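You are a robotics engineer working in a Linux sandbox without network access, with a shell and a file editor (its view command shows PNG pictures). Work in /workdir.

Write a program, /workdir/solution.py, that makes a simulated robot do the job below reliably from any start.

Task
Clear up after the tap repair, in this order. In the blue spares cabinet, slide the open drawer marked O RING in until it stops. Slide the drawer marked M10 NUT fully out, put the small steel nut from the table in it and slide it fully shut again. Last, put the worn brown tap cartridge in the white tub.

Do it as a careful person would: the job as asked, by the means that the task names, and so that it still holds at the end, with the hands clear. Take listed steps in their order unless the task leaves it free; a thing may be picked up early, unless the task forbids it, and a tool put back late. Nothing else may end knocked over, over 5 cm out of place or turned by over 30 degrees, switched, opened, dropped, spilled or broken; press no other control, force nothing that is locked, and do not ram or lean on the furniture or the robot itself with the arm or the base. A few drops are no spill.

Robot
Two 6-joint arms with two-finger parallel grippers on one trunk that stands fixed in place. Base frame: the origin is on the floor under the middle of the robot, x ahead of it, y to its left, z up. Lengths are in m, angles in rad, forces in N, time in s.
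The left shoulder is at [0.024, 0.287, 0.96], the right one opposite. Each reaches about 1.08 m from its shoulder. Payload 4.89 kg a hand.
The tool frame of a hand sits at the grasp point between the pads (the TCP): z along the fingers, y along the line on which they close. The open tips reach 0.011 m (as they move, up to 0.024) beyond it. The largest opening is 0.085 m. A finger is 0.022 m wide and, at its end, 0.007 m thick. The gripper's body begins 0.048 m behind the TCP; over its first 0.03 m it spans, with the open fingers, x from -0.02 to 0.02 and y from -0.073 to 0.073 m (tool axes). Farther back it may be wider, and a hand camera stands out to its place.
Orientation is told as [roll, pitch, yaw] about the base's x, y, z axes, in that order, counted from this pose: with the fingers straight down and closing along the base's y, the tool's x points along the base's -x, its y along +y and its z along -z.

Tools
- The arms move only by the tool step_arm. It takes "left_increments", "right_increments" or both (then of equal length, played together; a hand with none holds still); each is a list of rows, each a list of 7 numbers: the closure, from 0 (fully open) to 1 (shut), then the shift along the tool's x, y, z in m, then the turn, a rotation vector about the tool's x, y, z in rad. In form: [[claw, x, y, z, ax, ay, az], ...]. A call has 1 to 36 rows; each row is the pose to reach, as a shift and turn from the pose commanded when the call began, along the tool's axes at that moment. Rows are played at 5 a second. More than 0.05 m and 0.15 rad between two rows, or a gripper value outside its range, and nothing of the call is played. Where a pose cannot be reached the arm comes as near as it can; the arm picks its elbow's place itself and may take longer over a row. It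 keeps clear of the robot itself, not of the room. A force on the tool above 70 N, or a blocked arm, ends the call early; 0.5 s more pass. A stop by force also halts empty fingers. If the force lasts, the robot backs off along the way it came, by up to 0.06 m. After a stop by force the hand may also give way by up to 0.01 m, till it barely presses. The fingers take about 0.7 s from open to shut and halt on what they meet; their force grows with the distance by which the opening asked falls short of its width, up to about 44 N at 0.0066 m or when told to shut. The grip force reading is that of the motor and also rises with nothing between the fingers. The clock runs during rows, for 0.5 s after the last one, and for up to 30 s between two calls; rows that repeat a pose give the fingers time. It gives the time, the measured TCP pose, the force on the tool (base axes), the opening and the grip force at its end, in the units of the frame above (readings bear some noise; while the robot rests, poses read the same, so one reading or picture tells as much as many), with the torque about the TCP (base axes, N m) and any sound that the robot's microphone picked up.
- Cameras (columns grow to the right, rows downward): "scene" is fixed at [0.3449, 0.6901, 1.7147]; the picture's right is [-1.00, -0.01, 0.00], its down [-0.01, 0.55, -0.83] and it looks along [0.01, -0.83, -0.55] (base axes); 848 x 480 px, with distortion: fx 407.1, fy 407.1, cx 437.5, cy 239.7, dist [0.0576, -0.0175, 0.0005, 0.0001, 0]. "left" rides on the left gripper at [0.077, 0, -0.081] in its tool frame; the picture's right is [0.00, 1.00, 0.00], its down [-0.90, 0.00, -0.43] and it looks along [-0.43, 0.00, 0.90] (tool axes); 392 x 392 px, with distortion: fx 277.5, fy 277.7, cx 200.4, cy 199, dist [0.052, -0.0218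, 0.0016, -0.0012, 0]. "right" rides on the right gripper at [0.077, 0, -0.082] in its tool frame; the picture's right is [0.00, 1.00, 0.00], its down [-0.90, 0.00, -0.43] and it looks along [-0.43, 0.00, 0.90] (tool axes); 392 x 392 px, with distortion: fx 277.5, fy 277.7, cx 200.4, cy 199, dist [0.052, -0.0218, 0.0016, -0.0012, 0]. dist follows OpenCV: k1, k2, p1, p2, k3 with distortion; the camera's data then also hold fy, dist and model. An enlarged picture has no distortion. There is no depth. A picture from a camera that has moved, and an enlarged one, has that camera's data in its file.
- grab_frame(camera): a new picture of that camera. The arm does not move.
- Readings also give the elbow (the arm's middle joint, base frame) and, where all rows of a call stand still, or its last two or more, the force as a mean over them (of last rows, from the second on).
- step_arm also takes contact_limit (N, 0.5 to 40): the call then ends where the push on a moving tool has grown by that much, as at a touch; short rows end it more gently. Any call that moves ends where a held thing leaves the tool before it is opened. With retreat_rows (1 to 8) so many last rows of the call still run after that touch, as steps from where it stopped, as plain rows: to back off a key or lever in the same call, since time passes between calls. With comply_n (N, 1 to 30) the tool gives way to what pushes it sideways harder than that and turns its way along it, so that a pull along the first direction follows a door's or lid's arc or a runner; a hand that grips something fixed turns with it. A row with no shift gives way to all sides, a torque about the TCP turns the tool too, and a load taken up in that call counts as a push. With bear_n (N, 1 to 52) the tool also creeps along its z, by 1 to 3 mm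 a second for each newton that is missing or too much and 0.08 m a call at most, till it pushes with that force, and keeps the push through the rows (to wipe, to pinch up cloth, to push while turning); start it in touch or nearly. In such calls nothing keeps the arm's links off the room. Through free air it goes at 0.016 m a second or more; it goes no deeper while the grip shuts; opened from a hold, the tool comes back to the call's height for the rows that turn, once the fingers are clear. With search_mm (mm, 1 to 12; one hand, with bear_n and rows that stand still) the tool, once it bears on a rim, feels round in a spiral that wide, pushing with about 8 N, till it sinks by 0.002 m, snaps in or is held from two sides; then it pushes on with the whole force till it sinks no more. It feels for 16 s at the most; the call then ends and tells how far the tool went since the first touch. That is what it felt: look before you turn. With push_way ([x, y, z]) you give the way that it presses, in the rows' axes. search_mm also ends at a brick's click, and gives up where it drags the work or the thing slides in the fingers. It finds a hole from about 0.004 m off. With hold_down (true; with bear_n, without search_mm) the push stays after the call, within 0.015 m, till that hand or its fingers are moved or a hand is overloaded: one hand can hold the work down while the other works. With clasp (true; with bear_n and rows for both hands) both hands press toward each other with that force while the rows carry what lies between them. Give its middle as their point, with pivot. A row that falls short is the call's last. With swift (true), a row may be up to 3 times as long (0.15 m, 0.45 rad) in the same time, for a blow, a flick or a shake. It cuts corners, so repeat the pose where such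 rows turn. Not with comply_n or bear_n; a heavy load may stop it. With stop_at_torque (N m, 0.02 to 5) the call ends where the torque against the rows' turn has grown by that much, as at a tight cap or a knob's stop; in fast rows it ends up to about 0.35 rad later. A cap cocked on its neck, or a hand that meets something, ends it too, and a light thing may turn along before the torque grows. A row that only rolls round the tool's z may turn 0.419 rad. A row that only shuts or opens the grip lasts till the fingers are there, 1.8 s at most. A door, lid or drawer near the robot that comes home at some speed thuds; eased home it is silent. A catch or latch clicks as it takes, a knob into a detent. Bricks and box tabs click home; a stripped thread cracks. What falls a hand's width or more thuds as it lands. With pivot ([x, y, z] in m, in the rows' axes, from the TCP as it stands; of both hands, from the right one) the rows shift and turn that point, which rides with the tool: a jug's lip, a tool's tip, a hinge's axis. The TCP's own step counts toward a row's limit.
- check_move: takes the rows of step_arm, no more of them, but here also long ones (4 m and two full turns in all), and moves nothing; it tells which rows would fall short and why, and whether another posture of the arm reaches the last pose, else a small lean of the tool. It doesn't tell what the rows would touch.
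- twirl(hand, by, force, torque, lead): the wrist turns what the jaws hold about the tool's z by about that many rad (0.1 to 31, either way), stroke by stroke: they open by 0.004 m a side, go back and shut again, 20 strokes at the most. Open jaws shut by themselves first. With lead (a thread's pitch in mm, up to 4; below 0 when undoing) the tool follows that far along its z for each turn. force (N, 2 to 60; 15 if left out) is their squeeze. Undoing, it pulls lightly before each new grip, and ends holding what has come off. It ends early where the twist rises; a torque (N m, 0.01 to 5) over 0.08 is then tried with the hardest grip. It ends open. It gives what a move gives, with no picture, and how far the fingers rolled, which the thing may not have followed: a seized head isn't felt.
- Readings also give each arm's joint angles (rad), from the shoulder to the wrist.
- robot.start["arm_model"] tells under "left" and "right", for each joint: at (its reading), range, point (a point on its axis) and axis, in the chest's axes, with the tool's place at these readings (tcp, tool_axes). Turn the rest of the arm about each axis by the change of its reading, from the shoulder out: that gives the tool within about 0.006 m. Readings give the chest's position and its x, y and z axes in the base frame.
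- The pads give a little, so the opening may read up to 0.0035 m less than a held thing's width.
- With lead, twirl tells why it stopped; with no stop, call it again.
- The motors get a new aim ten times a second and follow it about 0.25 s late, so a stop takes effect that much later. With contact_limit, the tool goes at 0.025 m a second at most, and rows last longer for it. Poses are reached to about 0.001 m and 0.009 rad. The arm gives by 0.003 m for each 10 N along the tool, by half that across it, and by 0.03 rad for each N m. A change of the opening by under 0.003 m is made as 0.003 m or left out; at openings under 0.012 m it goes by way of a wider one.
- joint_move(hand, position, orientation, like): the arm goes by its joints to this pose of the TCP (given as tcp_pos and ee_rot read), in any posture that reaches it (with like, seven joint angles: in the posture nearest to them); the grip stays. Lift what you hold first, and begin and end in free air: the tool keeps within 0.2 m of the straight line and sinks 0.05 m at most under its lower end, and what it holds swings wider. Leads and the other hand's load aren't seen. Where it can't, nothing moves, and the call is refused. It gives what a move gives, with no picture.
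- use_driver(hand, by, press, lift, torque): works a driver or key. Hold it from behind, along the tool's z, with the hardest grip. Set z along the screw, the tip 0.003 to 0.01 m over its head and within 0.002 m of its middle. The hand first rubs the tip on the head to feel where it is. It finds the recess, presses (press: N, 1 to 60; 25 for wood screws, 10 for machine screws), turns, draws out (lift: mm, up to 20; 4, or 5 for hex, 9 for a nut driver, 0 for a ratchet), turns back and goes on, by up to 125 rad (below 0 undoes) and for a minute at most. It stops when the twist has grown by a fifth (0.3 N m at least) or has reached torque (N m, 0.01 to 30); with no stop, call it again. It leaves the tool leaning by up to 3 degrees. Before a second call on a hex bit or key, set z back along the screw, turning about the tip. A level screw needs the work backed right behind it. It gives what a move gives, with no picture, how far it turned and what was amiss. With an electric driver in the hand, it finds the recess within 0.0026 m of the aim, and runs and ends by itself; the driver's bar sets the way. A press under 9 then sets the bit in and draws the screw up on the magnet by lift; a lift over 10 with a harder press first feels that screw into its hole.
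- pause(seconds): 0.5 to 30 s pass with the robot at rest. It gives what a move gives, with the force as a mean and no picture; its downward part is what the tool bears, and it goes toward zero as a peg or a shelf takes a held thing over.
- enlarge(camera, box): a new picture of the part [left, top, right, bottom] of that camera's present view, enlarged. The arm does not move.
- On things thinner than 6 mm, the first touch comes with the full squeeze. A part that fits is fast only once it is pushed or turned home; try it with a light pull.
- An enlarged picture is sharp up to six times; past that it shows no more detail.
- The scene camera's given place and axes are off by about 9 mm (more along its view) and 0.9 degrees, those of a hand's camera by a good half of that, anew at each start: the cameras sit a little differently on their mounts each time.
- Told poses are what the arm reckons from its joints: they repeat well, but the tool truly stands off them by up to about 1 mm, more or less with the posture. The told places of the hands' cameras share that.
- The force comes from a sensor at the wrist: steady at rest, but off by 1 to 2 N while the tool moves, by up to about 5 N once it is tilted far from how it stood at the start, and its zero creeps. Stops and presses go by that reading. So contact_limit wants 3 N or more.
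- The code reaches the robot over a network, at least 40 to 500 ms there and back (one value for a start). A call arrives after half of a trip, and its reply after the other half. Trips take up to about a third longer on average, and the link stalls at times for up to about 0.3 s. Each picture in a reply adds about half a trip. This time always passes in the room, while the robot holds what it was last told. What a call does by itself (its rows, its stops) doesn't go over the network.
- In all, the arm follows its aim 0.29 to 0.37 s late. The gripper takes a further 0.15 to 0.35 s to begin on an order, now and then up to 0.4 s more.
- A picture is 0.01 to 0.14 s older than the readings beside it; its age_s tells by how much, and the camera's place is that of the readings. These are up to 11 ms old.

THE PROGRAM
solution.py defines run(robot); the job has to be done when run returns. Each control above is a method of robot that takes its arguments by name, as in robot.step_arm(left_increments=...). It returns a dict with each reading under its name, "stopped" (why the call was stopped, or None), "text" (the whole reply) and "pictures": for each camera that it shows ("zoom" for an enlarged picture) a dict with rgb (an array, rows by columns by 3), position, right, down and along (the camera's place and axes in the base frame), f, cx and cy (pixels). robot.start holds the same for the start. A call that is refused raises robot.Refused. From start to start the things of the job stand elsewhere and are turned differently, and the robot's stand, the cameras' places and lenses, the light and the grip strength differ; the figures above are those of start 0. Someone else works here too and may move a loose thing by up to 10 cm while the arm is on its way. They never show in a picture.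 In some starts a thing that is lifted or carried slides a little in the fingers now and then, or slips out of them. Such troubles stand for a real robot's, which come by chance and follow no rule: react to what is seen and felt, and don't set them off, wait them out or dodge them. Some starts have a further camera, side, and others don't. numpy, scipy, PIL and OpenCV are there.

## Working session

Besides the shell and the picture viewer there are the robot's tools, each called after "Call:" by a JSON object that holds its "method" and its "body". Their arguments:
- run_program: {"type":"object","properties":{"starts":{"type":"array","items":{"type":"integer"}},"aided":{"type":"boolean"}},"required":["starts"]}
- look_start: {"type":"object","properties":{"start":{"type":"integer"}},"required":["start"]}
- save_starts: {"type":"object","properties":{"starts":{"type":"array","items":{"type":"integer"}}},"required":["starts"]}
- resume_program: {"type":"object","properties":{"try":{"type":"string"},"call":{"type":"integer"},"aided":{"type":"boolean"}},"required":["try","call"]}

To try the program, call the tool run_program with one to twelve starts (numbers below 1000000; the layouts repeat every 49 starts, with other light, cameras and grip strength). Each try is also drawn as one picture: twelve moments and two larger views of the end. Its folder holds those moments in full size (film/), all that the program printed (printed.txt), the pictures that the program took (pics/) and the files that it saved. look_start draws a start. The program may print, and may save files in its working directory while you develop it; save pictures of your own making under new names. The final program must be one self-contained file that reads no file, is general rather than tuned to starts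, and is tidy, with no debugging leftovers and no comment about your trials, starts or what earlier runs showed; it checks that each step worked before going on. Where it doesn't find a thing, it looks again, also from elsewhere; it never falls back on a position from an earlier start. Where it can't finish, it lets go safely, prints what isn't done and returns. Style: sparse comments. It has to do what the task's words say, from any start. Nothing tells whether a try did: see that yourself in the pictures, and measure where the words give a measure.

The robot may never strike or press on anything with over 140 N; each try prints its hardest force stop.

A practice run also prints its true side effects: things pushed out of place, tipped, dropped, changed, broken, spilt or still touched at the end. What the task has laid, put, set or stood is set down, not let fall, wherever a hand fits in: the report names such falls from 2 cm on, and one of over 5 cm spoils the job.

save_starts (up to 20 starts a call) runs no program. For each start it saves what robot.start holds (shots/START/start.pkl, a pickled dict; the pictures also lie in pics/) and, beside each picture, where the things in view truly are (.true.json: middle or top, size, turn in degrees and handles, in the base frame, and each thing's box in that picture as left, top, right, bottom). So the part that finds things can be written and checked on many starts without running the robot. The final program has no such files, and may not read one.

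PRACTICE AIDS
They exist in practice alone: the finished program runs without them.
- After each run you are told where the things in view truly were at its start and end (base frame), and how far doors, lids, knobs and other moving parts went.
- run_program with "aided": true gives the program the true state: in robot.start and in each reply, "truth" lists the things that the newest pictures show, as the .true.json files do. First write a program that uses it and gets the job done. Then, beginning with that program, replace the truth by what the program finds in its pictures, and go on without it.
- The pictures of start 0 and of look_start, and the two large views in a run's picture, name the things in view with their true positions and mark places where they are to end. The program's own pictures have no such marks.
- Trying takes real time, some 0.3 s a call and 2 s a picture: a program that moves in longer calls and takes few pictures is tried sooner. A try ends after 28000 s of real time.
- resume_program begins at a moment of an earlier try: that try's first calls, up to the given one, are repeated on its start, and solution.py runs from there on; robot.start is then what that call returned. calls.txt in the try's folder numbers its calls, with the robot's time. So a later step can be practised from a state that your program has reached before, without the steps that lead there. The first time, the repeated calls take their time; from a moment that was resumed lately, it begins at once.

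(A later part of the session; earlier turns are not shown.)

Call:
{"method": "run_program", "body": {"starts": [625818,256727,116005,223337,714755,203922,212808,3361,9031,336780,346440,266763]}}

```text
start 625818: the program ran to its end; ended at 223 s after 121 calls; force stops 0; side effects: none; picture: runs/021_start625818/film.png
truly, at the start (base frame, m): O ring drawer middle [0.499, 0.15, 1.133], slid to 0.12 (shut 0.0, open 0.12); M10 nut drawer middle [0.619, 0.02, 1.224], slid to 0.0 (shut 0.0, open 0.12); steel nut middle [0.317, 0.203, 0.882], turned -169.0 degrees; worn tap cartridge middle [0.261, 0.122, 0.891], turned -19.0 degrees; food tub middle [0.311, -0.036, 0.912], turned 81.0 degrees; gland nut drawer middle [0.619, -0.11, 1.224], slid to 0.0 (shut 0.0, open 0.12); spray rose drawer middle [0.619, -0.11, 1.315], slid to 0.0 (shut 0.0, open 0.12); drain seal drawer middle [0.619, -0.11, 1.133], slid to 0.0 (shut 0.0, open 0.12); table foot drawer middle [0.619, -0.11, 1.406], slid to 0.0 (shut 0.0, open 0.12); 13 A fuse drawer middle [0.619, 0.28, 1.406], slid to 0.0 (shut 0.0, open 0.12); rinse jet drawer middle [0.619, 0.02, 1.315], slid to 0.0 (shut 0.0, open 0.12); fibre washer drawer middle [0.619, 0.02, 1.133], slid to 0.0 (shut 0.0, open 0.12); wall plug drawer middle [0.619, 0.15, 1.406], slid to 0.0 (shut 0.0, open 0.12); cold cartridge drawer middle [0.619, 0.28, 1.315], slid to 0.0 (shut 0.0, open 0.12); 5 A fuse drawer middle [0.619, 0.41, 1.406], slid to 0.0 (shut 0.0, open 0.12); rack clip drawer middle [0.619, 0.02, 1.406], slid to 0.0 (shut 0.0, open 0.12)
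truly, at the end (base frame, m): O ring drawer middle [0.619, 0.15, 1.133], slid to -0.0 (shut 0.0, open 0.12); M10 nut drawer middle [0.619, 0.02, 1.224], slid to -0.0 (shut 0.0, open 0.12); worn tap cartridge middle [0.306, -0.034, 0.895], turned -20.0 degrees; food tub middle [0.311, -0.036, 0.912], turned 81.0 degrees; M8 nut drawer middle [0.619, 0.15, 1.224], slid to 0.0 (shut 0.0, open 0.12); adjustable spanner middle [0.4, 0.3, 0.888], turned -96.0 degrees; wash jet drawer middle [0.619, 0.15, 1.315], slid to 0.0 (shut 0.0, open 0.12); fibre washer drawer middle [0.619, 0.02, 1.133], slid to 0.0 (shut 0.0, open 0.12); M6 nut drawer middle [0.619, 0.28, 1.224], slid to 0.0 (shut 0.0, open 0.12); hose washer drawer middle [0.619, 0.28, 1.133], slid to 0.0 (shut 0.0, open 0.12); rinse jet drawer middle [0.619, 0.02, 1.315], slid to 0.0 (shut 0.0, open 0.12); cold cartridge drawer middle [0.619, 0.28, 1.315], slid to 0.0 (shut 0.0, open 0.12); cross screwdriver middle [0.29, 0.37, 0.895], turned -82.0 degrees; wall plug drawer middle [0.619, 0.15, 1.406], slid to 0.0 (shut 0.0, open 0.12); rack clip drawer middle [0.619, 0.02, 1.406], slid to 0.0 (shut 0.0, open 0.12); 13 A fuse drawer middle [0.619, 0.28, 1.406], slid to 0.0 (shut 0.0, open 0.12)
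truly, parts that move: O ring drawer slides from 0 (shut) to 120 (open) mm: 120 at the start, -0 to 120 on the way, -0 at the end; M10 nut drawer slides from 0 (shut) to 120 (open) mm: 0 at the start, 0 to 120 on the way, -0 at the end; gland nut drawer slides from 0 (shut) to 120 (open) mm: 0 at the start, 0 to 0 on the way, 0 at the end; spray rose drawer slides from 0 (shut) to 120 (open) mm: 0 at the start, 0 to 0 on the way, 0 at the end; drain seal drawer slides from 0 (shut) to 120 (open) mm: 0 at the start, 0 to 0 on the way, 0 at the end; table foot drawer slides from 0 (shut) to 120 (open) mm: 0 at the start, 0 to 0 on the way, 0 at the end; 13 A fuse drawer slides from 0 (shut) to 120 (open) mm: 0 at the start, 0 to 0 on the way, 0 at the end; rinse jet drawer slides from 0 (shut) to 120 (open) mm: 0 at the start, 0 to 0 on the way, 0 at the end
Trying again: the fingers didn't close on the nut

start 256727: the program ran to its end; ended at 236 s after 124 calls; force stops 0; side effects: none; picture: runs/021_start256727/film.png
truly, at the start (base frame, m): O ring drawer middle [0.499, 0.15, 1.133], slid to 0.12 (shut 0.0, open 0.12); M10 nut drawer middle [0.619, 0.02, 1.224], slid to 0.0 (shut 0.0, open 0.12); steel nut middle [0.39, 0.102, 0.882], turned -54.0 degrees; worn tap cartridge middle [0.289, 0.055, 0.891], turned 3.0 degrees; food tub middle [0.333, -0.076, 0.912], turned -18.0 degrees; gland nut drawer middle [0.619, -0.11, 1.224], slid to 0.0 (shut 0.0, open 0.12); spray rose drawer middle [0.619, -0.11, 1.315], slid to 0.0 (shut 0.0, open 0.12); drain seal drawer middle [0.619, -0.11, 1.133], slid to 0.0 (shut 0.0, open 0.12); table foot drawer middle [0.619, -0.11, 1.406], slid to 0.0 (shut 0.0, open 0.12); wall plug drawer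 middle [0.619, 0.15, 1.406], slid to 0.0 (shut 0.0, open 0.12); 13 A fuse drawer middle [0.619, 0.28, 1.406], slid to 0.0 (shut 0.0, open 0.12); wash jet drawer middle [0.619, 0.15, 1.315], slid to 0.0 (shut 0.0, open 0.12); rack clip drawer middle [0.619, 0.02, 1.406], slid to 0.0 (shut 0.0, open 0.12); rinse jet middle [0.663, -0.007, 1.304], turned -84.0 degrees; cold cartridge drawer middle [0.619, 0.28, 1.315], slid to 0.0 (shut 0.0, open 0.12); rinse jet drawer middle [0.619, 0.02, 1.315], slid to 0.0 (shut 0.0, open 0.12)
truly, at the end (base frame, m): O ring drawer middle [0.619, 0.15, 1.133], slid to -0.0 (shut 0.0, open 0.12); M10 nut drawer middle [0.619, 0.02, 1.224], slid to -0.0 (shut 0.0, open 0.12); worn tap cartridge middle [0.33, -0.077, 0.895], turned 33.0 degrees; food tub middle [0.333, -0.076, 0.912], turned -18.0 degrees; M8 nut drawer middle [0.619, 0.15, 1.224], slid to 0.0 (shut 0.0, open 0.12); adjustable spanner middle [0.4, 0.3, 0.888], turned -96.0 degrees; wash jet drawer middle [0.619, 0.15, 1.315], slid to 0.0 (shut 0.0, open 0.12); M6 nut drawer middle [0.619, 0.28, 1.224], slid to 0.0 (shut 0.0, open 0.12); fibre washer drawer middle [0.619, 0.02, 1.133], slid to 0.0 (shut 0.0, open 0.12); hose washer drawer middle [0.619, 0.28, 1.133], slid to 0.0 (shut 0.0, open 0.12); rinse jet drawer middle [0.619, 0.02, 1.315], slid to 0.0 (shut 0.0, open 0.12); cold cartridge drawer middle [0.619, 0.28, 1.315], slid to 0.0 (shut 0.0, open 0.12); cross screwdriver middle [0.29, 0.37, 0.895], turned -82.0 degrees; wall plug drawer middle [0.619, 0.15, 1.406], slid to 0.0 (shut 0.0, open 0.12); rack clip drawer middle [0.619, 0.02, 1.406], slid to 0.0 (shut 0.0, open 0.12); 13 A fuse drawer middle [0.619, 0.28, 1.406], slid to 0.0 (shut 0.0, open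 0.12)
truly, parts that move: O ring drawer slides from 0 (shut) to 120 (open) mm: 120 at the start, -0 to 120 on the way, -0 at the end; M10 nut drawer slides from 0 (shut) to 120 (open) mm: 0 at the start, 0 to 120 on the way, -0 at the end; gland nut drawer slides from 0 (shut) to 120 (open) mm: 0 at the start, 0 to 0 on the way, 0 at the end; spray rose drawer slides from 0 (shut) to 120 (open) mm: 0 at the start, 0 to 0 on the way, 0 at the end; drain seal drawer slides from 0 (shut) to 120 (open) mm: 0 at the start, 0 to 0 on the way, 0 at the end; table foot drawer slides from 0 (shut) to 120 (open) mm: 0 at the start, 0 to 0 on the way, 0 at the end; wall plug drawer slides from 0 (shut) to 120 (open) mm: 0 at the start, 0 to 0 on the way, 0 at the end; 13 A fuse drawer slides from 0 (shut) to 120 (open) mm: 0 at the start, 0 to 0 on the way, 0 at the end

start 116005: the program ran to its end; ended at 203 s after 101 calls; force stops 0; side effects: none; picture: runs/021_start116005/film.png
truly, at the start (base frame, m): O ring drawer middle [0.549, 0.2, 1.133], slid to 0.12 (shut 0.0, open 0.12); M10 nut drawer middle [0.669, 0.07, 1.224], slid to 0.0 (shut 0.0, open 0.12); steel nut middle [0.322, 0.225, 0.882], turned 5.0 degrees; worn tap cartridge middle [0.493, 0.195, 0.891], turned 151.0 degrees; food tub middle [0.388, -0.036, 0.912], turned -109.0 degrees; gland nut drawer middle [0.669, -0.06, 1.224], slid to 0.0 (shut 0.0, open 0.12); spray rose drawer middle [0.669, -0.06, 1.315], slid to 0.0 (shut 0.0, open 0.12); drain seal drawer middle [0.669, -0.06, 1.133], slid to 0.0 (shut 0.0, open 0.12); table foot drawer middle [0.669, -0.06, 1.406], slid to 0.0 (shut 0.0, open 0.12); wall plug drawer middle [0.669, 0.2, 1.406], slid to 0.0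 (shut 0.0, open 0.12); 13 A fuse drawer middle [0.669, 0.33, 1.406], slid to 0.0 (shut 0.0, open 0.12); rinse jet drawer middle [0.669, 0.07, 1.315], slid to 0.0 (shut 0.0, open 0.12); fibre washer drawer middle [0.669, 0.07, 1.133], slid to 0.0 (shut 0.0, open 0.12); wash jet drawer middle [0.669, 0.2, 1.315], slid to 0.0 (shut 0.0, open 0.12); cold cartridge drawer middle [0.669, 0.33, 1.315], slid to 0.0 (shut 0.0, open 0.12); rack clip drawer middle [0.669, 0.07, 1.406], slid to 0.0 (shut 0.0, open 0.12)
truly, at the end (base frame, m): O ring drawer middle [0.669, 0.2, 1.133], slid to -0.0 (shut 0.0, open 0.12); M10 nut drawer middle [0.669, 0.07, 1.224], slid to -0.0 (shut 0.0, open 0.12); worn tap cartridge middle [0.387, -0.035, 0.895], turned 150.0 degrees; food tub middle [0.388, -0.036, 0.912], turned -109.0 degrees; M8 nut drawer middle [0.669, 0.2, 1.224], slid to 0.0 (shut 0.0, open 0.12); fibre washer drawer middle [0.669, 0.07, 1.133], slid to 0.0 (shut 0.0, open 0.12); wash jet drawer middle [0.669, 0.2, 1.315], slid to 0.0 (shut 0.0, open 0.12); rinse jet drawer middle [0.669, 0.07, 1.315], slid to 0.0 (shut 0.0, open 0.12); adjustable spanner middle [0.45, 0.35, 0.888], turned -96.0 degrees; M6 nut drawer middle [0.669, 0.33, 1.224], slid to 0.0 (shut 0.0, open 0.12); hose washer drawer middle [0.669, 0.33, 1.133], slid to 0.0 (shut 0.0, open 0.12); gland nut drawer middle [0.669, -0.06, 1.224], slid to 0.0 (shut 0.0, open 0.12); drain seal drawer middle [0.669, -0.06, 1.133], slid to 0.0 (shut 0.0, open 0.12); cold cartridge drawer middle [0.669, 0.33, 1.315], slid to 0.0 (shut 0.0, open 0.12); wall plug drawer middle [0.669, 0.2, 1.406], slid to 0.0 (shut 0.0, open 0.12); rack clip drawer middle [0.669, 0.07, 1.406], slid to 0.0 (shut 0.0, open 0.12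)
truly, parts that move: O ring drawer slides from 0 (shut) to 120 (open) mm: 120 at the start, -0 to 120 on the way, -0 at the end; M10 nut drawer slides from 0 (shut) to 120 (open) mm: 0 at the start, 0 to 119.9 on the way, -0 at the end; gland nut drawer slides from 0 (shut) to 120 (open) mm: 0 at the start, 0 to 0 on the way, 0 at the end; spray rose drawer slides from 0 (shut) to 120 (open) mm: 0 at the start, 0 to 0 on the way, 0 at the end; drain seal drawer slides from 0 (shut) to 120 (open) mm: 0 at the start, 0 to 0 on the way, 0 at the end; table foot drawer slides from 0 (shut) to 120 (open) mm: 0 at the start, 0 to 0 on the way, 0 at the end; wall plug drawer slides from 0 (shut) to 120 (open) mm: 0 at the start, 0 to 0 on the way, 0 at the end; 13 A fuse drawer slides from 0 (shut) to 120 (open) mm: 0 at the start, 0 to 0 on the way, 0 at the end

start 223337: the program ran to its end; ended at 304 s after 198 calls; force stops 0; side effects: none; picture: runs/021_start223337/film.png
truly, at the start (base frame, m): O ring drawer middle [0.449, 0.15, 1.133], slid to 0.12 (shut 0.0, open 0.12); M10 nut drawer middle [0.569, 0.02, 1.224], slid to 0.0 (shut 0.0, open 0.12); steel nut middle [0.377, 0.004, 0.882], turned -49.0 degrees; worn tap cartridge middle [0.361, 0.11, 0.891], turned -104.0 degrees; food tub middle [0.34, -0.11, 0.912], turned -90.0 degrees; table foot drawer middle [0.569, -0.11, 1.406], slid to 0.0 (shut 0.0, open 0.12); rack clip drawer middle [0.569, 0.02, 1.406], slid to 0.0 (shut 0.0, open 0.12); spray rose drawer middle [0.569, -0.11, 1.315], slid to 0.0 (shut 0.0, open 0.12); wall plug drawer middle [0.569, 0.15, 1.406], slid to 0.0 (shut 0.0, open 0.12); 13 A fuse drawer middle [0.569, 0.28, 1.406], slid to 0.0 (shut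 0.0, open 0.12); rinse jet drawer middle [0.569, 0.02, 1.315], slid to 0.0 (shut 0.0, open 0.12); wash jet drawer middle [0.569, 0.15, 1.315], slid to 0.0 (shut 0.0, open 0.12); cold cartridge drawer middle [0.569, 0.28, 1.315], slid to 0.0 (shut 0.0, open 0.12); spray rose middle [0.616, -0.138, 1.304], turned -66.0 degrees; spray rose middle [0.618, -0.079, 1.304], turned -70.0 degrees; rinse jet middle [0.613, -0.007, 1.304], turned -84.0 degrees
truly, at the end (base frame, m): O ring drawer middle [0.569, 0.15, 1.133], slid to -0.0 (shut 0.0, open 0.12); M10 nut drawer middle [0.569, 0.02, 1.224], slid to -0.0 (shut 0.0, open 0.12); worn tap cartridge middle [0.339, -0.108, 0.895], turned -179.0 degrees; food tub middle [0.34, -0.11, 0.912], turned -90.0 degrees; O ring seal middle [0.562, 0.181, 1.114], turned -144.0 degrees; M8 nut drawer middle [0.569, 0.15, 1.224], slid to 0.0 (shut 0.0, open 0.12); wash jet drawer middle [0.569, 0.15, 1.315], slid to 0.0 (shut 0.0, open 0.12); adjustable spanner middle [0.35, 0.3, 0.888], turned -96.0 degrees; M6 nut drawer middle [0.569, 0.28, 1.224], slid to 0.0 (shut 0.0, open 0.12); fibre washer drawer middle [0.569, 0.02, 1.133], slid to 0.0 (shut 0.0, open 0.12); hose washer drawer middle [0.569, 0.28, 1.133], slid to 0.0 (shut 0.0, open 0.12); rinse jet drawer middle [0.569, 0.02, 1.315], slid to 0.0 (shut 0.0, open 0.12); cold cartridge drawer middle [0.569, 0.28, 1.315], slid to 0.0 (shut 0.0, open 0.12); O ring seal middle [0.615, 0.177, 1.114], turned -8.0 degrees; cross screwdriver middle [0.24, 0.37, 0.895], turned -82.0 degrees; table foot drawer middle [0.569, -0.11, 1.406], slid to 0.0 (shut 0.0, open 0.12)
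truly, parts that move: O ring drawer slides from 0 (shut) to 120 (open) mm: 120 at the start, -0 to 120 on the way, -0 at the end; M10 nut drawer slides from 0 (shut) to 120 (open) mm: 0 at the start, 0 to 120 on the way, -0 at the end; table foot drawer slides from 0 (shut) to 120 (open) mm: 0 at the start, 0 to 0 on the way, 0 at the end; rack clip drawer slides from 0 (shut) to 120 (open) mm: 0 at the start, 0 to 0 on the way, 0 at the end; spray rose drawer slides from 0 (shut) to 120 (open) mm: 0 at the start, 0 to 0 on the way, 0 at the end; wall plug drawer slides from 0 (shut) to 120 (open) mm: 0 at the start, 0 to 0 on the way, 0 at the end; 13 A fuse drawer slides from 0 (shut) to 120 (open) mm: 0 at the start, 0 to 0 on the way, 0 at the end; rinse jet drawer slides from 0 (shut) to 120 (open) mm: 0 at the start, 0 to 0 on the way, 0 at the end
Trying again: it slipped out of the fingers

start 714755: the program ran to its end; ended at 230 s after 124 calls; force stops 0; side effects: none; picture: runs/021_start714755/film.png
truly, at the start (base frame, m): O ring drawer middle [0.499, 0.15, 1.133], slid to 0.12 (shut 0.0, open 0.12); M10 nut drawer middle [0.619, 0.02, 1.224], slid to 0.0 (shut 0.0, open 0.12); steel nut middle [0.405, 0.008, 0.882], turned -34.0 degrees; worn tap cartridge middle [0.28, 0.072, 0.891], turned 70.0 degrees; food tub middle [0.37, -0.108, 0.912], turned 104.0 degrees; table foot drawer middle [0.619, -0.11, 1.406], slid to 0.0 (shut 0.0, open 0.12); wall plug drawer middle [0.619, 0.15, 1.406], slid to 0.0 (shut 0.0, open 0.12); 13 A fuse drawer middle [0.619, 0.28, 1.406], slid to 0.0 (shut 0.0, open 0.12); rack clip drawer middle [0.619, 0.02, 1.406], slid to 0.0 (shut 0.0, open 0.12); spray rose drawer middle [0.619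, -0.11, 1.315], slid to 0.0 (shut 0.0, open 0.12); wash jet drawer middle [0.619, 0.15, 1.315], slid to 0.0 (shut 0.0, open 0.12); cold cartridge drawer middle [0.619, 0.28, 1.315], slid to 0.0 (shut 0.0, open 0.12); rinse jet drawer middle [0.619, 0.02, 1.315], slid to 0.0 (shut 0.0, open 0.12); cold tap cartridge middle [0.635, 0.251, 1.306], turned 0.0 degrees; spray rose middle [0.665, -0.138, 1.304], turned -66.0 degrees; wash jet middle [0.663, 0.183, 1.304], turned -66.0 degrees
truly, at the end (base frame, m): O ring drawer middle [0.619, 0.15, 1.133], slid to -0.0 (shut 0.0, open 0.12); M10 nut drawer middle [0.619, 0.02, 1.224], slid to -0.0 (shut 0.0, open 0.12); worn tap cartridge middle [0.367, -0.11, 0.895], turned 12.0 degrees; food tub middle [0.37, -0.108, 0.912], turned 104.0 degrees; O ring seal middle [0.612, 0.181, 1.114], turned -144.0 degrees; M8 nut drawer middle [0.619, 0.15, 1.224], slid to 0.0 (shut 0.0, open 0.12); adjustable spanner middle [0.4, 0.3, 0.888], turned -96.0 degrees; wash jet drawer middle [0.619, 0.15, 1.315], slid to 0.0 (shut 0.0, open 0.12); M6 nut drawer middle [0.619, 0.28, 1.224], slid to 0.0 (shut 0.0, open 0.12); fibre washer drawer middle [0.619, 0.02, 1.133], slid to 0.0 (shut 0.0, open 0.12); hose washer drawer middle [0.619, 0.28, 1.133], slid to 0.0 (shut 0.0, open 0.12); rinse jet drawer middle [0.619, 0.02, 1.315], slid to 0.0 (shut 0.0, open 0.12); cold cartridge drawer middle [0.619, 0.28, 1.315], slid to 0.0 (shut 0.0, open 0.12); cross screwdriver middle [0.29, 0.37, 0.895], turned -82.0 degrees; wall plug drawer middle [0.619, 0.15, 1.406], slid to 0.0 (shut 0.0, open 0.12); rack clip drawer middle [0.619, 0.02, 1.406], slid to 0.0 (shut 0.0, open 0.12)
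truly, parts that move: O ring drawer slides from 0 (shut) to 120 (open) mm: 120 at the start, -0 to 120 on the way, -0 at the end; M10 nut drawer slides from 0 (shut) to 120 (open) mm: 0 at the start, 0 to 120 on the way, -0 at the end; table foot drawer slides from 0 (shut) to 120 (open) mm: 0 at the start, 0 to 0 on the way, 0 at the end; wall plug drawer slides from 0 (shut) to 120 (open) mm: 0 at the start, 0 to 0 on the way, 0 at the end; 13 A fuse drawer slides from 0 (shut) to 120 (open) mm: 0 at the start, 0 to 0 on the way, 0 at the end; rack clip drawer slides from 0 (shut) to 120 (open) mm: 0 at the start, 0 to 0 on the way, 0 at the end; spray rose drawer slides from 0 (shut) to 120 (open) mm: 0 at the start, 0 to 0 on the way, 0 at the end; wash jet drawer slides from 0 (shut) to 120 (open) mm: 0 at the start, 0 to 0 on the way, 0 at the end

start 203922: the program ran to its end; ended at 185 s after 101 calls; force stops 0; side effects: none; picture: runs/021_start203922/film.png
truly, at the start (base frame, m): O ring drawer middle [0.549, 0.15, 1.133], slid to 0.12 (shut 0.0, open 0.12); M10 nut drawer middle [0.669, 0.02, 1.224], slid to 0.0 (shut 0.0, open 0.12); steel nut middle [0.378, 0.2, 0.882], turned 8.0 degrees; worn tap cartridge middle [0.472, 0.037, 0.891], turned -160.0 degrees; food tub middle [0.4, -0.107, 0.912], turned -2.0 degrees; gland nut drawer middle [0.669, -0.11, 1.224], slid to 0.0 (shut 0.0, open 0.12); spray rose drawer middle [0.669, -0.11, 1.315], slid to 0.0 (shut 0.0, open 0.12); drain seal drawer middle [0.669, -0.11, 1.133], slid to 0.0 (shut 0.0, open 0.12); table foot drawer middle [0.669, -0.11, 1.406], slid to 0.0 (shut 0.0, open 0.12); wall plug drawer middle [0.669, 0.15, 1.406], slid to 0.0 (shut 0.0,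 open 0.12); M10 nut middle [0.715, -0.007, 1.207], turned -120.0 degrees; 13 A fuse drawer middle [0.669, 0.28, 1.406], slid to 0.0 (shut 0.0, open 0.12); rinse jet drawer middle [0.669, 0.02, 1.315], slid to 0.0 (shut 0.0, open 0.12); fibre washer drawer middle [0.669, 0.02, 1.133], slid to 0.0 (shut 0.0, open 0.12); M10 nut middle [0.715, 0.019, 1.207], turned -47.0 degrees; wash jet drawer middle [0.669, 0.15, 1.315], slid to 0.0 (shut 0.0, open 0.12)
truly, at the end (base frame, m): O ring drawer middle [0.669, 0.15, 1.133], slid to -0.0 (shut 0.0, open 0.12); M10 nut drawer middle [0.669, 0.02, 1.224], slid to -0.0 (shut 0.0, open 0.12); worn tap cartridge middle [0.398, -0.107, 0.895], turned -130.0 degrees; food tub middle [0.4, -0.107, 0.912], turned -2.0 degrees; M8 nut drawer middle [0.669, 0.15, 1.224], slid to 0.0 (shut 0.0, open 0.12); adjustable spanner middle [0.45, 0.3, 0.888], turned -96.0 degrees; wash jet drawer middle [0.669, 0.15, 1.315], slid to 0.0 (shut 0.0, open 0.12); M6 nut drawer middle [0.669, 0.28, 1.224], slid to 0.0 (shut 0.0, open 0.12); hose washer drawer middle [0.669, 0.28, 1.133], slid to 0.0 (shut 0.0, open 0.12); fibre washer drawer middle [0.669, 0.02, 1.133], slid to 0.0 (shut 0.0, open 0.12); cold cartridge drawer middle [0.669, 0.28, 1.315], slid to 0.0 (shut 0.0, open 0.12); rinse jet drawer middle [0.669, 0.02, 1.315], slid to 0.0 (shut 0.0, open 0.12); cross screwdriver middle [0.34, 0.37, 0.895], turned -82.0 degrees; wall plug drawer middle [0.669, 0.15, 1.406], slid to 0.0 (shut 0.0, open 0.12); 13 A fuse drawer middle [0.669, 0.28, 1.406], slid to 0.0 (shut 0.0, open 0.12); rack clip drawer middle [0.669, 0.02, 1.406], slid to 0.0 (shut 0.0, open 0.12)
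truly, parts that move: O ring drawer slides from 0 (shut) to 120 (open) mm: 120 at the start, -0 to 120 on the way, -0 at the end; M10 nut drawer slides from 0 (shut) to 120 (open) mm: 0 at the start, 0 to 120 on the way, -0 at the end; gland nut drawer slides from 0 (shut) to 120 (open) mm: 0 at the start, 0 to 0 on the way, 0 at the end; spray rose drawer slides from 0 (shut) to 120 (open) mm: 0 at the start, 0 to 0 on the way, 0 at the end; drain seal drawer slides from 0 (shut) to 120 (open) mm: 0 at the start, 0 to 0 on the way, 0 at the end; table foot drawer slides from 0 (shut) to 120 (open) mm: 0 at the start, 0 to 0 on the way, 0 at the end; wall plug drawer slides from 0 (shut) to 120 (open) mm: 0 at the start, 0 to 0 on the way, 0 at the end; 13 A fuse drawer slides from 0 (shut) to 120 (open) mm: 0 at the start, 0 to 0 on the way, 0 at the end

start 212808: the program ran to its end; ended at 198 s after 101 calls; force stops 0; side effects: none; picture: runs/021_start212808/film.png
truly, at the start (base frame, m): O ring drawer middle [0.549, 0.15, 1.133], slid to 0.12 (shut 0.0, open 0.12); M10 nut drawer middle [0.669, 0.02, 1.224], slid to 0.0 (shut 0.0, open 0.12); steel nut middle [0.299, 0.144, 0.882], turned -71.0 degrees; worn tap cartridge middle [0.464, 0.136, 0.891], turned -163.0 degrees; food tub middle [0.426, -0.088, 0.912], turned 101.0 degrees; table foot drawer middle [0.669, -0.11, 1.406], slid to 0.0 (shut 0.0, open 0.12); wall plug drawer middle [0.669, 0.15, 1.406], slid to 0.0 (shut 0.0, open 0.12); spray rose drawer middle [0.669, -0.11, 1.315], slid to 0.0 (shut 0.0, open 0.12); rack clip drawer middle [0.669, 0.02, 1.406], slid to 0.0 (shut 0.0, open 0.12); 13 A fuse drawer middle [0.669, 0.28, 1.406], slid to 0.0 (shut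 0.0, open 0.12); wash jet drawer middle [0.669, 0.15, 1.315], slid to 0.0 (shut 0.0, open 0.12); rinse jet drawer middle [0.669, 0.02, 1.315], slid to 0.0 (shut 0.0, open 0.12); cold cartridge drawer middle [0.669, 0.28, 1.315], slid to 0.0 (shut 0.0, open 0.12); wall plug middle [0.715, 0.122, 1.389], turned -86.0 degrees; gland nut drawer middle [0.669, -0.11, 1.224], slid to 0.0 (shut 0.0, open 0.12); 5 A fuse drawer middle [0.669, 0.41, 1.406], slid to 0.0 (shut 0.0, open 0.12)
truly, at the end (base frame, m): O ring drawer middle [0.669, 0.15, 1.133], slid to -0.0 (shut 0.0, open 0.12); M10 nut drawer middle [0.669, 0.02, 1.224], slid to -0.0 (shut 0.0, open 0.12); steel nut middle [0.691, 0.021, 1.206], turned -67.0 degrees; worn tap cartridge middle [0.424, -0.088, 0.895], turned -178.0 degrees; food tub middle [0.426, -0.088, 0.912], turned 101.0 degrees; M8 nut drawer middle [0.669, 0.15, 1.224], slid to 0.0 (shut 0.0, open 0.12); O ring seal middle [0.666, 0.15, 1.114], turned -141.0 degrees; adjustable spanner middle [0.45, 0.3, 0.888], turned -96.0 degrees; wash jet drawer middle [0.669, 0.15, 1.315], slid to 0.0 (shut 0.0, open 0.12); M6 nut drawer middle [0.669, 0.28, 1.224], slid to 0.0 (shut 0.0, open 0.12); fibre washer drawer middle [0.669, 0.02, 1.133], slid to 0.0 (shut 0.0, open 0.12); hose washer drawer middle [0.669, 0.28, 1.133], slid to 0.0 (shut 0.0, open 0.12); O ring seal middle [0.712, 0.12, 1.114], turned -121.0 degrees; O ring seal middle [0.715, 0.148, 1.114], turned -136.0 degrees; rinse jet drawer middle [0.669, 0.02, 1.315], slid to 0.0 (shut 0.0, open 0.12); cold cartridge drawer middle [0.669, 0.28, 1.315], slid to 0.0 (shut 0.0, open 0.12)
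truly, parts that move: O ring drawer slides from 0 (shut) to 120 (open) mm: 120 at the start, -0 to 120 on the way, -0 at the end; M10 nut drawer slides from 0 (shut) to 120 (open) mm: 0 at the start, 0 to 120 on the way, -0 at the end; table foot drawer slides from 0 (shut) to 120 (open) mm: 0 at the start, 0 to 0 on the way, 0 at the end; wall plug drawer slides from 0 (shut) to 120 (open) mm: 0 at the start, 0 to 0 on the way, 0 at the end; spray rose drawer slides from 0 (shut) to 120 (open) mm: 0 at the start, 0 to 0 on the way, 0 at the end; rack clip drawer slides from 0 (shut) to 120 (open) mm: 0 at the start, 0 to 0 on the way, 0 at the end; 13 A fuse drawer slides from 0 (shut) to 120 (open) mm: 0 at the start, 0 to 0 on the way, 0 at the end; wash jet drawer slides from 0 (shut) to 120 (open) mm: 0 at the start, 0 to 0 on the way, 0 at the end

start 3361: the program ran to its end; ended at 205 s after 102 calls; force stops 0; side effects: none; picture: runs/021_start3361/film.png
truly, at the start (base frame, m): O ring drawer middle [0.499, 0.15, 1.133], slid to 0.12 (shut 0.0, open 0.12); M10 nut drawer middle [0.619, 0.02, 1.224], slid to 0.0 (shut 0.0, open 0.12); steel nut middle [0.41, 0.123, 0.882], turned 15.0 degrees; worn tap cartridge middle [0.265, 0.07, 0.891], turned -147.0 degrees; food tub middle [0.38, -0.076, 0.912], turned -148.0 degrees; gland nut drawer middle [0.619, -0.11, 1.224], slid to 0.0 (shut 0.0, open 0.12); spray rose drawer middle [0.619, -0.11, 1.315], slid to 0.0 (shut 0.0, open 0.12); drain seal drawer middle [0.619, -0.11, 1.133], slid to 0.0 (shut 0.0, open 0.12); table foot drawer middle [0.619, -0.11, 1.406], slid to 0.0 (shut 0.0, open 0.12); 13 A fuse drawer middle [0.619, 0.28, 1.406], slid to 0.0 (shut 0.0,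 open 0.12); wall plug drawer middle [0.619, 0.15, 1.406], slid to 0.0 (shut 0.0, open 0.12); rinse jet drawer middle [0.619, 0.02, 1.315], slid to 0.0 (shut 0.0, open 0.12); fibre washer drawer middle [0.619, 0.02, 1.133], slid to 0.0 (shut 0.0, open 0.12); cold cartridge drawer middle [0.619, 0.28, 1.315], slid to 0.0 (shut 0.0, open 0.12); wash jet drawer middle [0.619, 0.15, 1.315], slid to 0.0 (shut 0.0, open 0.12); 5 A fuse drawer middle [0.619, 0.41, 1.406], slid to 0.0 (shut 0.0, open 0.12)
truly, at the end (base frame, m): O ring drawer middle [0.619, 0.15, 1.133], slid to -0.0 (shut 0.0, open 0.12); M10 nut drawer middle [0.619, 0.02, 1.224], slid to -0.0 (shut 0.0, open 0.12); worn tap cartridge middle [0.378, -0.077, 0.895], turned -148.0 degrees; food tub middle [0.38, -0.076, 0.912], turned -148.0 degrees; M8 nut drawer middle [0.619, 0.15, 1.224], slid to 0.0 (shut 0.0, open 0.12); adjustable spanner middle [0.4, 0.3, 0.888], turned -96.0 degrees; wash jet drawer middle [0.619, 0.15, 1.315], slid to 0.0 (shut 0.0, open 0.12); M6 nut drawer middle [0.619, 0.28, 1.224], slid to 0.0 (shut 0.0, open 0.12); hose washer drawer middle [0.619, 0.28, 1.133], slid to 0.0 (shut 0.0, open 0.12); fibre washer drawer middle [0.619, 0.02, 1.133], slid to 0.0 (shut 0.0, open 0.12); cold cartridge drawer middle [0.619, 0.28, 1.315], slid to 0.0 (shut 0.0, open 0.12); rinse jet drawer middle [0.619, 0.02, 1.315], slid to 0.0 (shut 0.0, open 0.12); cold tap cartridge middle [0.635, 0.251, 1.306], turned 0.0 degrees; cross screwdriver middle [0.29, 0.37, 0.895], turned -82.0 degrees; wash jet middle [0.663, 0.183, 1.304], turned -66.0 degrees; wash jet middle [0.665, 0.122, 1.304], turned -117.0 degrees
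truly, parts that move: O ring drawer slides from 0 (shut) to 120 (open) mm: 120 at the start, -0 to 120 on the way, -0 at the end; M10 nut drawer slides from 0 (shut) to 120 (open) mm: 0 at the start, 0 to 120 on the way, -0 at the end; gland nut drawer slides from 0 (shut) to 120 (open) mm: 0 at the start, 0 to 0 on the way, 0 at the end; spray rose drawer slides from 0 (shut) to 120 (open) mm: 0 at the start, 0 to 0 on the way, 0 at the end; drain seal drawer slides from 0 (shut) to 120 (open) mm: 0 at the start, 0 to 0 on the way, 0 at the end; table foot drawer slides from 0 (shut) to 120 (open) mm: 0 at the start, 0 to 0 on the way, 0 at the end; 13 A fuse drawer slides from 0 (shut) to 120 (open) mm: 0 at the start, 0 to 0 on the way, 0 at the end; wall plug drawer slides from 0 (shut) to 120 (open) mm: 0 at the start, 0 to 0 on the way, 0 at the end

start 9031: the program ran to its end; ended at 275 s after 144 calls; force stops 0; side effects: none; picture: runs/021_start9031/film.png
truly, at the start (base frame, m): O ring drawer middle [0.449, 0.15, 1.133], slid to 0.12 (shut 0.0, open 0.12); M10 nut drawer middle [0.569, 0.02, 1.224], slid to 0.0 (shut 0.0, open 0.12); steel nut middle [0.377, 0.078, 0.882], turned 72.0 degrees; worn tap cartridge middle [0.206, 0.137, 0.891], turned 40.0 degrees; food tub middle [0.34, -0.059, 0.912], turned 95.0 degrees; gland nut drawer middle [0.569, -0.11, 1.224], slid to 0.0 (shut 0.0, open 0.12); spray rose drawer middle [0.569, -0.11, 1.315], slid to 0.0 (shut 0.0, open 0.12); drain seal drawer middle [0.569, -0.11, 1.133], slid to 0.0 (shut 0.0, open 0.12); wall plug drawer middle [0.569, 0.15, 1.406], slid to 0.0 (shut 0.0, open 0.12); table foot drawer middle [0.569, -0.11, 1.406], slid to 0.0 (shut 0.0,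 open 0.12); 13 A fuse drawer middle [0.569, 0.28, 1.406], slid to 0.0 (shut 0.0, open 0.12); wash jet drawer middle [0.569, 0.15, 1.315], slid to 0.0 (shut 0.0, open 0.12); cold cartridge drawer middle [0.569, 0.28, 1.315], slid to 0.0 (shut 0.0, open 0.12); rack clip drawer middle [0.569, 0.02, 1.406], slid to 0.0 (shut 0.0, open 0.12); cold tap cartridge middle [0.585, 0.251, 1.306], turned 0.0 degrees; rinse jet drawer middle [0.569, 0.02, 1.315], slid to 0.0 (shut 0.0, open 0.12)
truly, at the end (base frame, m): O ring drawer middle [0.569, 0.15, 1.133], slid to -0.0 (shut 0.0, open 0.12); M10 nut drawer middle [0.569, 0.02, 1.224], slid to -0.0 (shut 0.0, open 0.12); steel nut middle [0.589, 0.019, 1.206], turned 156.0 degrees; worn tap cartridge middle [0.339, -0.058, 0.895], turned 10.0 degrees; food tub middle [0.34, -0.059, 0.912], turned 94.0 degrees; M8 nut drawer middle [0.569, 0.15, 1.224], slid to 0.0 (shut 0.0, open 0.12); adjustable spanner middle [0.35, 0.3, 0.888], turned -96.0 degrees; wash jet drawer middle [0.569, 0.15, 1.315], slid to 0.0 (shut 0.0, open 0.12); M6 nut drawer middle [0.569, 0.28, 1.224], slid to 0.0 (shut 0.0, open 0.12); fibre washer drawer middle [0.569, 0.02, 1.133], slid to 0.0 (shut 0.0, open 0.12); hose washer drawer middle [0.569, 0.28, 1.133], slid to 0.0 (shut 0.0, open 0.12); rinse jet drawer middle [0.569, 0.02, 1.315], slid to 0.0 (shut 0.0, open 0.12); cold cartridge drawer middle [0.569, 0.28, 1.315], slid to 0.0 (shut 0.0, open 0.12); table foot drawer middle [0.569, -0.11, 1.406], slid to 0.0 (shut 0.0, open 0.12); wall plug drawer middle [0.569, 0.15, 1.406], slid to 0.0 (shut 0.0, open 0.12); spray rose drawer middle [0.569, -0.11, 1.315], slid to 0.0 (shut 0.0, open 0.12)
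truly, parts that move: O ring drawer slides from 0 (shut) to 120 (open) mm: 120 at the start, -0 to 120 on the way, -0 at the end; M10 nut drawer slides from 0 (shut) to 120 (open) mm: 0 at the start, 0 to 120 on the way, -0 at the end; gland nut drawer slides from 0 (shut) to 120 (open) mm: 0 at the start, 0 to 0 on the way, 0 at the end; spray rose drawer slides from 0 (shut) to 120 (open) mm: 0 at the start, 0 to 0 on the way, 0 at the end; drain seal drawer slides from 0 (shut) to 120 (open) mm: 0 at the start, 0 to 0 on the way, 0 at the end; wall plug drawer slides from 0 (shut) to 120 (open) mm: 0 at the start, 0 to 0 on the way, 0 at the end; table foot drawer slides from 0 (shut) to 120 (open) mm: 0 at the start, 0 to 0 on the way, 0 at the end; 13 A fuse drawer slides from 0 (shut) to 120 (open) mm: 0 at the start, 0 to 0 on the way, 0 at the end
Trying again: the fingers didn't close on the nut

start 336780: the program ran to its end; ended at 195 s after 107 calls; force stops 0; side effects: none; picture: runs/021_start336780/film.png
truly, at the start (base frame, m): O ring drawer middle [0.549, 0.2, 1.133], slid to 0.12 (shut 0.0, open 0.12); M10 nut drawer middle [0.669, 0.07, 1.224], slid to 0.0 (shut 0.0, open 0.12); steel nut middle [0.308, 0.28, 0.882], turned 109.0 degrees; worn tap cartridge middle [0.464, 0.113, 0.891], turned -50.0 degrees; food tub middle [0.366, -0.058, 0.912], turned -62.0 degrees; gland nut drawer middle [0.669, -0.06, 1.224], slid to 0.0 (shut 0.0, open 0.12); spray rose drawer middle [0.669, -0.06, 1.315], slid to 0.0 (shut 0.0, open 0.12); drain seal drawer middle [0.669, -0.06, 1.133], slid to 0.0 (shut 0.0, open 0.12); table foot drawer middle [0.669, -0.06, 1.406], slid to 0.0 (shut 0.0, open 0.12); wall plug drawer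 middle [0.669, 0.2, 1.406], slid to 0.0 (shut 0.0, open 0.12); 13 A fuse drawer middle [0.669, 0.33, 1.406], slid to 0.0 (shut 0.0, open 0.12); rinse jet drawer middle [0.669, 0.07, 1.315], slid to 0.0 (shut 0.0, open 0.12); fibre washer drawer middle [0.669, 0.07, 1.133], slid to 0.0 (shut 0.0, open 0.12); wash jet drawer middle [0.669, 0.2, 1.315], slid to 0.0 (shut 0.0, open 0.12); cold cartridge drawer middle [0.669, 0.33, 1.315], slid to 0.0 (shut 0.0, open 0.12); rack clip drawer middle [0.669, 0.07, 1.406], slid to 0.0 (shut 0.0, open 0.12)
truly, at the end (base frame, m): O ring drawer middle [0.669, 0.2, 1.133], slid to -0.0 (shut 0.0, open 0.12); M10 nut drawer middle [0.669, 0.07, 1.224], slid to -0.0 (shut 0.0, open 0.12); steel nut middle [0.686, 0.07, 1.206], turned 112.0 degrees; worn tap cartridge middle [0.363, -0.058, 0.895], turned -20.0 degrees; food tub middle [0.366, -0.058, 0.912], turned -62.0 degrees; M8 nut drawer middle [0.669, 0.2, 1.224], slid to 0.0 (shut 0.0, open 0.12); fibre washer drawer middle [0.669, 0.07, 1.133], slid to 0.0 (shut 0.0, open 0.12); wash jet drawer middle [0.669, 0.2, 1.315], slid to 0.0 (shut 0.0, open 0.12); rinse jet drawer middle [0.669, 0.07, 1.315], slid to 0.0 (shut 0.0, open 0.12); adjustable spanner middle [0.45, 0.35, 0.888], turned -96.0 degrees; M6 nut drawer middle [0.669, 0.33, 1.224], slid to 0.0 (shut 0.0, open 0.12); hose washer drawer middle [0.669, 0.33, 1.133], slid to 0.0 (shut 0.0, open 0.12); gland nut drawer middle [0.669, -0.06, 1.224], slid to 0.0 (shut 0.0, open 0.12); drain seal drawer middle [0.669, -0.06, 1.133], slid to 0.0 (shut 0.0, open 0.12); cold cartridge drawer middle [0.669, 0.33, 1.315], slid to 0.0 (shut 0.0, open 0.12); wall plug drawer middle [0.669, 0.2, 1.406], slid to 0.0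 (shut 0.0, open 0.12)
truly, parts that move: O ring drawer slides from 0 (shut) to 120 (open) mm: 120 at the start, -0 to 120 on the way, -0 at the end; M10 nut drawer slides from 0 (shut) to 120 (open) mm: 0 at the start, 0 to 120 on the way, -0 at the end; gland nut drawer slides from 0 (shut) to 120 (open) mm: 0 at the start, 0 to 0 on the way, 0 at the end; spray rose drawer slides from 0 (shut) to 120 (open) mm: 0 at the start, 0 to 0 on the way, 0 at the end; drain seal drawer slides from 0 (shut) to 120 (open) mm: 0 at the start, 0 to 0 on the way, 0 at the end; table foot drawer slides from 0 (shut) to 120 (open) mm: 0 at the start, 0 to 0 on the way, 0 at the end; wall plug drawer slides from 0 (shut) to 120 (open) mm: 0 at the start, 0 to 0 on the way, 0 at the end; 13 A fuse drawer slides from 0 (shut) to 120 (open) mm: 0 at the start, 0 to 0 on the way, 0 at the end

start 346440: the program ran to its end; ended at 210 s after 99 calls; force stops 0; side effects: none; picture: runs/021_start346440/film.png
truly, at the start (base frame, m): O ring drawer middle [0.499, 0.1, 1.133], slid to 0.12 (shut 0.0, open 0.12); M10 nut drawer middle [0.619, -0.03, 1.224], slid to 0.0 (shut 0.0, open 0.12); steel nut middle [0.372, 0.12, 0.882], turned 176.0 degrees; worn tap cartridge middle [0.429, 0.019, 0.891], turned 122.0 degrees; food tub middle [0.336, -0.155, 0.912], turned -160.0 degrees; wall plug drawer middle [0.619, 0.1, 1.406], slid to 0.0 (shut 0.0, open 0.12); table foot drawer middle [0.619, -0.16, 1.406], slid to 0.0 (shut 0.0, open 0.12); 13 A fuse drawer middle [0.619, 0.23, 1.406], slid to 0.0 (shut 0.0, open 0.12); rack clip drawer middle [0.619, -0.03, 1.406], slid to 0.0 (shut 0.0, open 0.12); wash jet drawer middle [0.619, 0.1, 1.315],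 slid to 0.0 (shut 0.0, open 0.12); spray rose drawer middle [0.619, -0.16, 1.315], slid to 0.0 (shut 0.0, open 0.12); cold cartridge drawer middle [0.619, 0.23, 1.315], slid to 0.0 (shut 0.0, open 0.12); rinse jet drawer middle [0.619, -0.03, 1.315], slid to 0.0 (shut 0.0, open 0.12); cold tap cartridge middle [0.635, 0.201, 1.306], turned 0.0 degrees; wash jet middle [0.663, 0.133, 1.304], turned -66.0 degrees; wash jet middle [0.665, 0.072, 1.304], turned -117.0 degrees
truly, at the end (base frame, m): O ring drawer middle [0.619, 0.1, 1.133], slid to -0.0 (shut 0.0, open 0.12); M10 nut drawer middle [0.619, -0.03, 1.224], slid to -0.0 (shut 0.0, open 0.12); steel nut middle [0.63, -0.036, 1.206], turned -45.0 degrees; worn tap cartridge middle [0.335, -0.154, 0.895], turned 122.0 degrees; food tub middle [0.336, -0.155, 0.912], turned -160.0 degrees; M8 nut drawer middle [0.619, 0.1, 1.224], slid to 0.0 (shut 0.0, open 0.12); O ring seal middle [0.616, 0.1, 1.114], turned -141.0 degrees; adjustable spanner middle [0.4, 0.25, 0.888], turned -96.0 degrees; M6 nut drawer middle [0.619, 0.23, 1.224], slid to 0.0 (shut 0.0, open 0.12); hose washer drawer middle [0.619, 0.23, 1.133], slid to 0.0 (shut 0.0, open 0.12); wash jet drawer middle [0.619, 0.1, 1.315], slid to 0.0 (shut 0.0, open 0.12); cross screwdriver middle [0.29, 0.32, 0.895], turned -82.0 degrees; cold cartridge drawer middle [0.619, 0.23, 1.315], slid to 0.0 (shut 0.0, open 0.12); fibre washer drawer middle [0.619, -0.03, 1.133], slid to 0.0 (shut 0.0, open 0.12); O ring seal middle [0.665, 0.098, 1.114], turned -136.0 degrees; O ring seal middle [0.662, 0.07, 1.114], turned -121.0 degrees
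truly, parts that move: O ring drawer slides from 0 (shut) to 120 (open) mm: 120 at the start, -0 to 120 on the way, -0 at the end; M10 nut drawer slides from 0 (shut) to 120 (open) mm: 0 at the start, 0 to 120 on the way, -0 at the end; wall plug drawer slides from 0 (shut) to 120 (open) mm: 0 at the start, 0 to 0 on the way, 0 at the end; table foot drawer slides from 0 (shut) to 120 (open) mm: 0 at the start, 0 to 0 on the way, 0 at the end; 13 A fuse drawer slides from 0 (shut) to 120 (open) mm: 0 at the start, 0 to 0 on the way, 0 at the end; rack clip drawer slides from 0 (shut) to 120 (open) mm: 0 at the start, 0 to 0 on the way, 0 at the end; wash jet drawer slides from 0 (shut) to 120 (open) mm: 0 at the start, 0 to 0 on the way, 0 at the end; spray rose drawer slides from 0 (shut) to 120 (open) mm: 0 at the start, 0 to 0 on the way, 0 at the end
Looking for the nut, because it slipped out of the fingers

start 266763: the program ran to its end; ended at 239 s after 121 calls; force stops 0; side effects: none; picture: runs/021_start266763/film.png
truly, at the start (base frame, m): O ring drawer middle [0.499, 0.15, 1.133], slid to 0.12 (shut 0.0, open 0.12); M10 nut drawer middle [0.619, 0.02, 1.224], slid to 0.0 (shut 0.0, open 0.12); steel nut middle [0.294, 0.091, 0.882], turned -151.0 degrees; worn tap cartridge middle [0.392, 0.113, 0.891], turned -177.0 degrees; food tub middle [0.371, -0.102, 0.912], turned 37.0 degrees; gland nut drawer middle [0.619, -0.11, 1.224], slid to 0.0 (shut 0.0, open 0.12); spray rose drawer middle [0.619, -0.11, 1.315], slid to 0.0 (shut 0.0, open 0.12); drain seal drawer middle [0.619, -0.11, 1.133], slid to 0.0 (shut 0.0, open 0.12); table foot drawer middle [0.619, -0.11, 1.406], slid to 0.0 (shut 0.0, open 0.12); wall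 plug drawer middle [0.619, 0.15, 1.406], slid to 0.0 (shut 0.0, open 0.12); 13 A fuse drawer middle [0.619, 0.28, 1.406], slid to 0.0 (shut 0.0, open 0.12); wash jet drawer middle [0.619, 0.15, 1.315], slid to 0.0 (shut 0.0, open 0.12); rack clip drawer middle [0.619, 0.02, 1.406], slid to 0.0 (shut 0.0, open 0.12); rinse jet drawer middle [0.619, 0.02, 1.315], slid to 0.0 (shut 0.0, open 0.12); cold cartridge drawer middle [0.619, 0.28, 1.315], slid to 0.0 (shut 0.0, open 0.12); fibre washer drawer middle [0.619, 0.02, 1.133], slid to 0.0 (shut 0.0, open 0.12)
truly, at the end (base frame, m): O ring drawer middle [0.619, 0.15, 1.133], slid to -0.0 (shut 0.0, open 0.12); M10 nut drawer middle [0.619, 0.02, 1.224], slid to -0.0 (shut 0.0, open 0.12); steel nut middle [0.638, 0.02, 1.206], turned -100.0 degrees; worn tap cartridge middle [0.37, -0.1, 0.895], turned 169.0 degrees; food tub middle [0.371, -0.102, 0.912], turned 37.0 degrees; M8 nut drawer middle [0.619, 0.15, 1.224], slid to 0.0 (shut 0.0, open 0.12); adjustable spanner middle [0.4, 0.3, 0.888], turned -96.0 degrees; wash jet drawer middle [0.619, 0.15, 1.315], slid to 0.0 (shut 0.0, open 0.12); fibre washer drawer middle [0.619, 0.02, 1.133], slid to 0.0 (shut 0.0, open 0.12); hose washer drawer middle [0.619, 0.28, 1.133], slid to 0.0 (shut 0.0, open 0.12); M6 nut drawer middle [0.619, 0.28, 1.224], slid to 0.0 (shut 0.0, open 0.12); rinse jet drawer middle [0.619, 0.02, 1.315], slid to 0.0 (shut 0.0, open 0.12); cold cartridge drawer middle [0.619, 0.28, 1.315], slid to 0.0 (shut 0.0, open 0.12); cross screwdriver middle [0.29, 0.37, 0.895], turned -82.0 degrees; wall plug drawer middle [0.619, 0.15, 1.406], slid to 0.0 (shut 0.0, open 0.12); rack clip drawer middle [0.619, 0.02, 1.406], slid to 0.0 (shut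 0.0, open 0.12)
truly, parts that move: O ring drawer slides from 0 (shut) to 120 (open) mm: 120 at the start, -0 to 120 on the way, -0 at the end; M10 nut drawer slides from 0 (shut) to 120 (open) mm: 0 at the start, 0 to 120 on the way, -0 at the end; gland nut drawer slides from 0 (shut) to 120 (open) mm: 0 at the start, 0 to 0 on the way, 0 at the end; spray rose drawer slides from 0 (shut) to 120 (open) mm: 0 at the start, 0 to 0 on the way, 0 at the end; drain seal drawer slides from 0 (shut) to 120 (open) mm: 0 at the start, 0 to 0 on the way, 0 at the end; table foot drawer slides from 0 (shut) to 120 (open) mm: 0 at the start, 0 to 0 on the way, 0 at the end; wall plug drawer slides from 0 (shut) to 120 (open) mm: 0 at the start, 0 to 0 on the way, 0 at the end; 13 A fuse drawer slides from 0 (shut) to 120 (open) mm: 0 at the start, 0 to 0 on the way, 0 at the end
Trying again: the fingers didn't close on the nut
```

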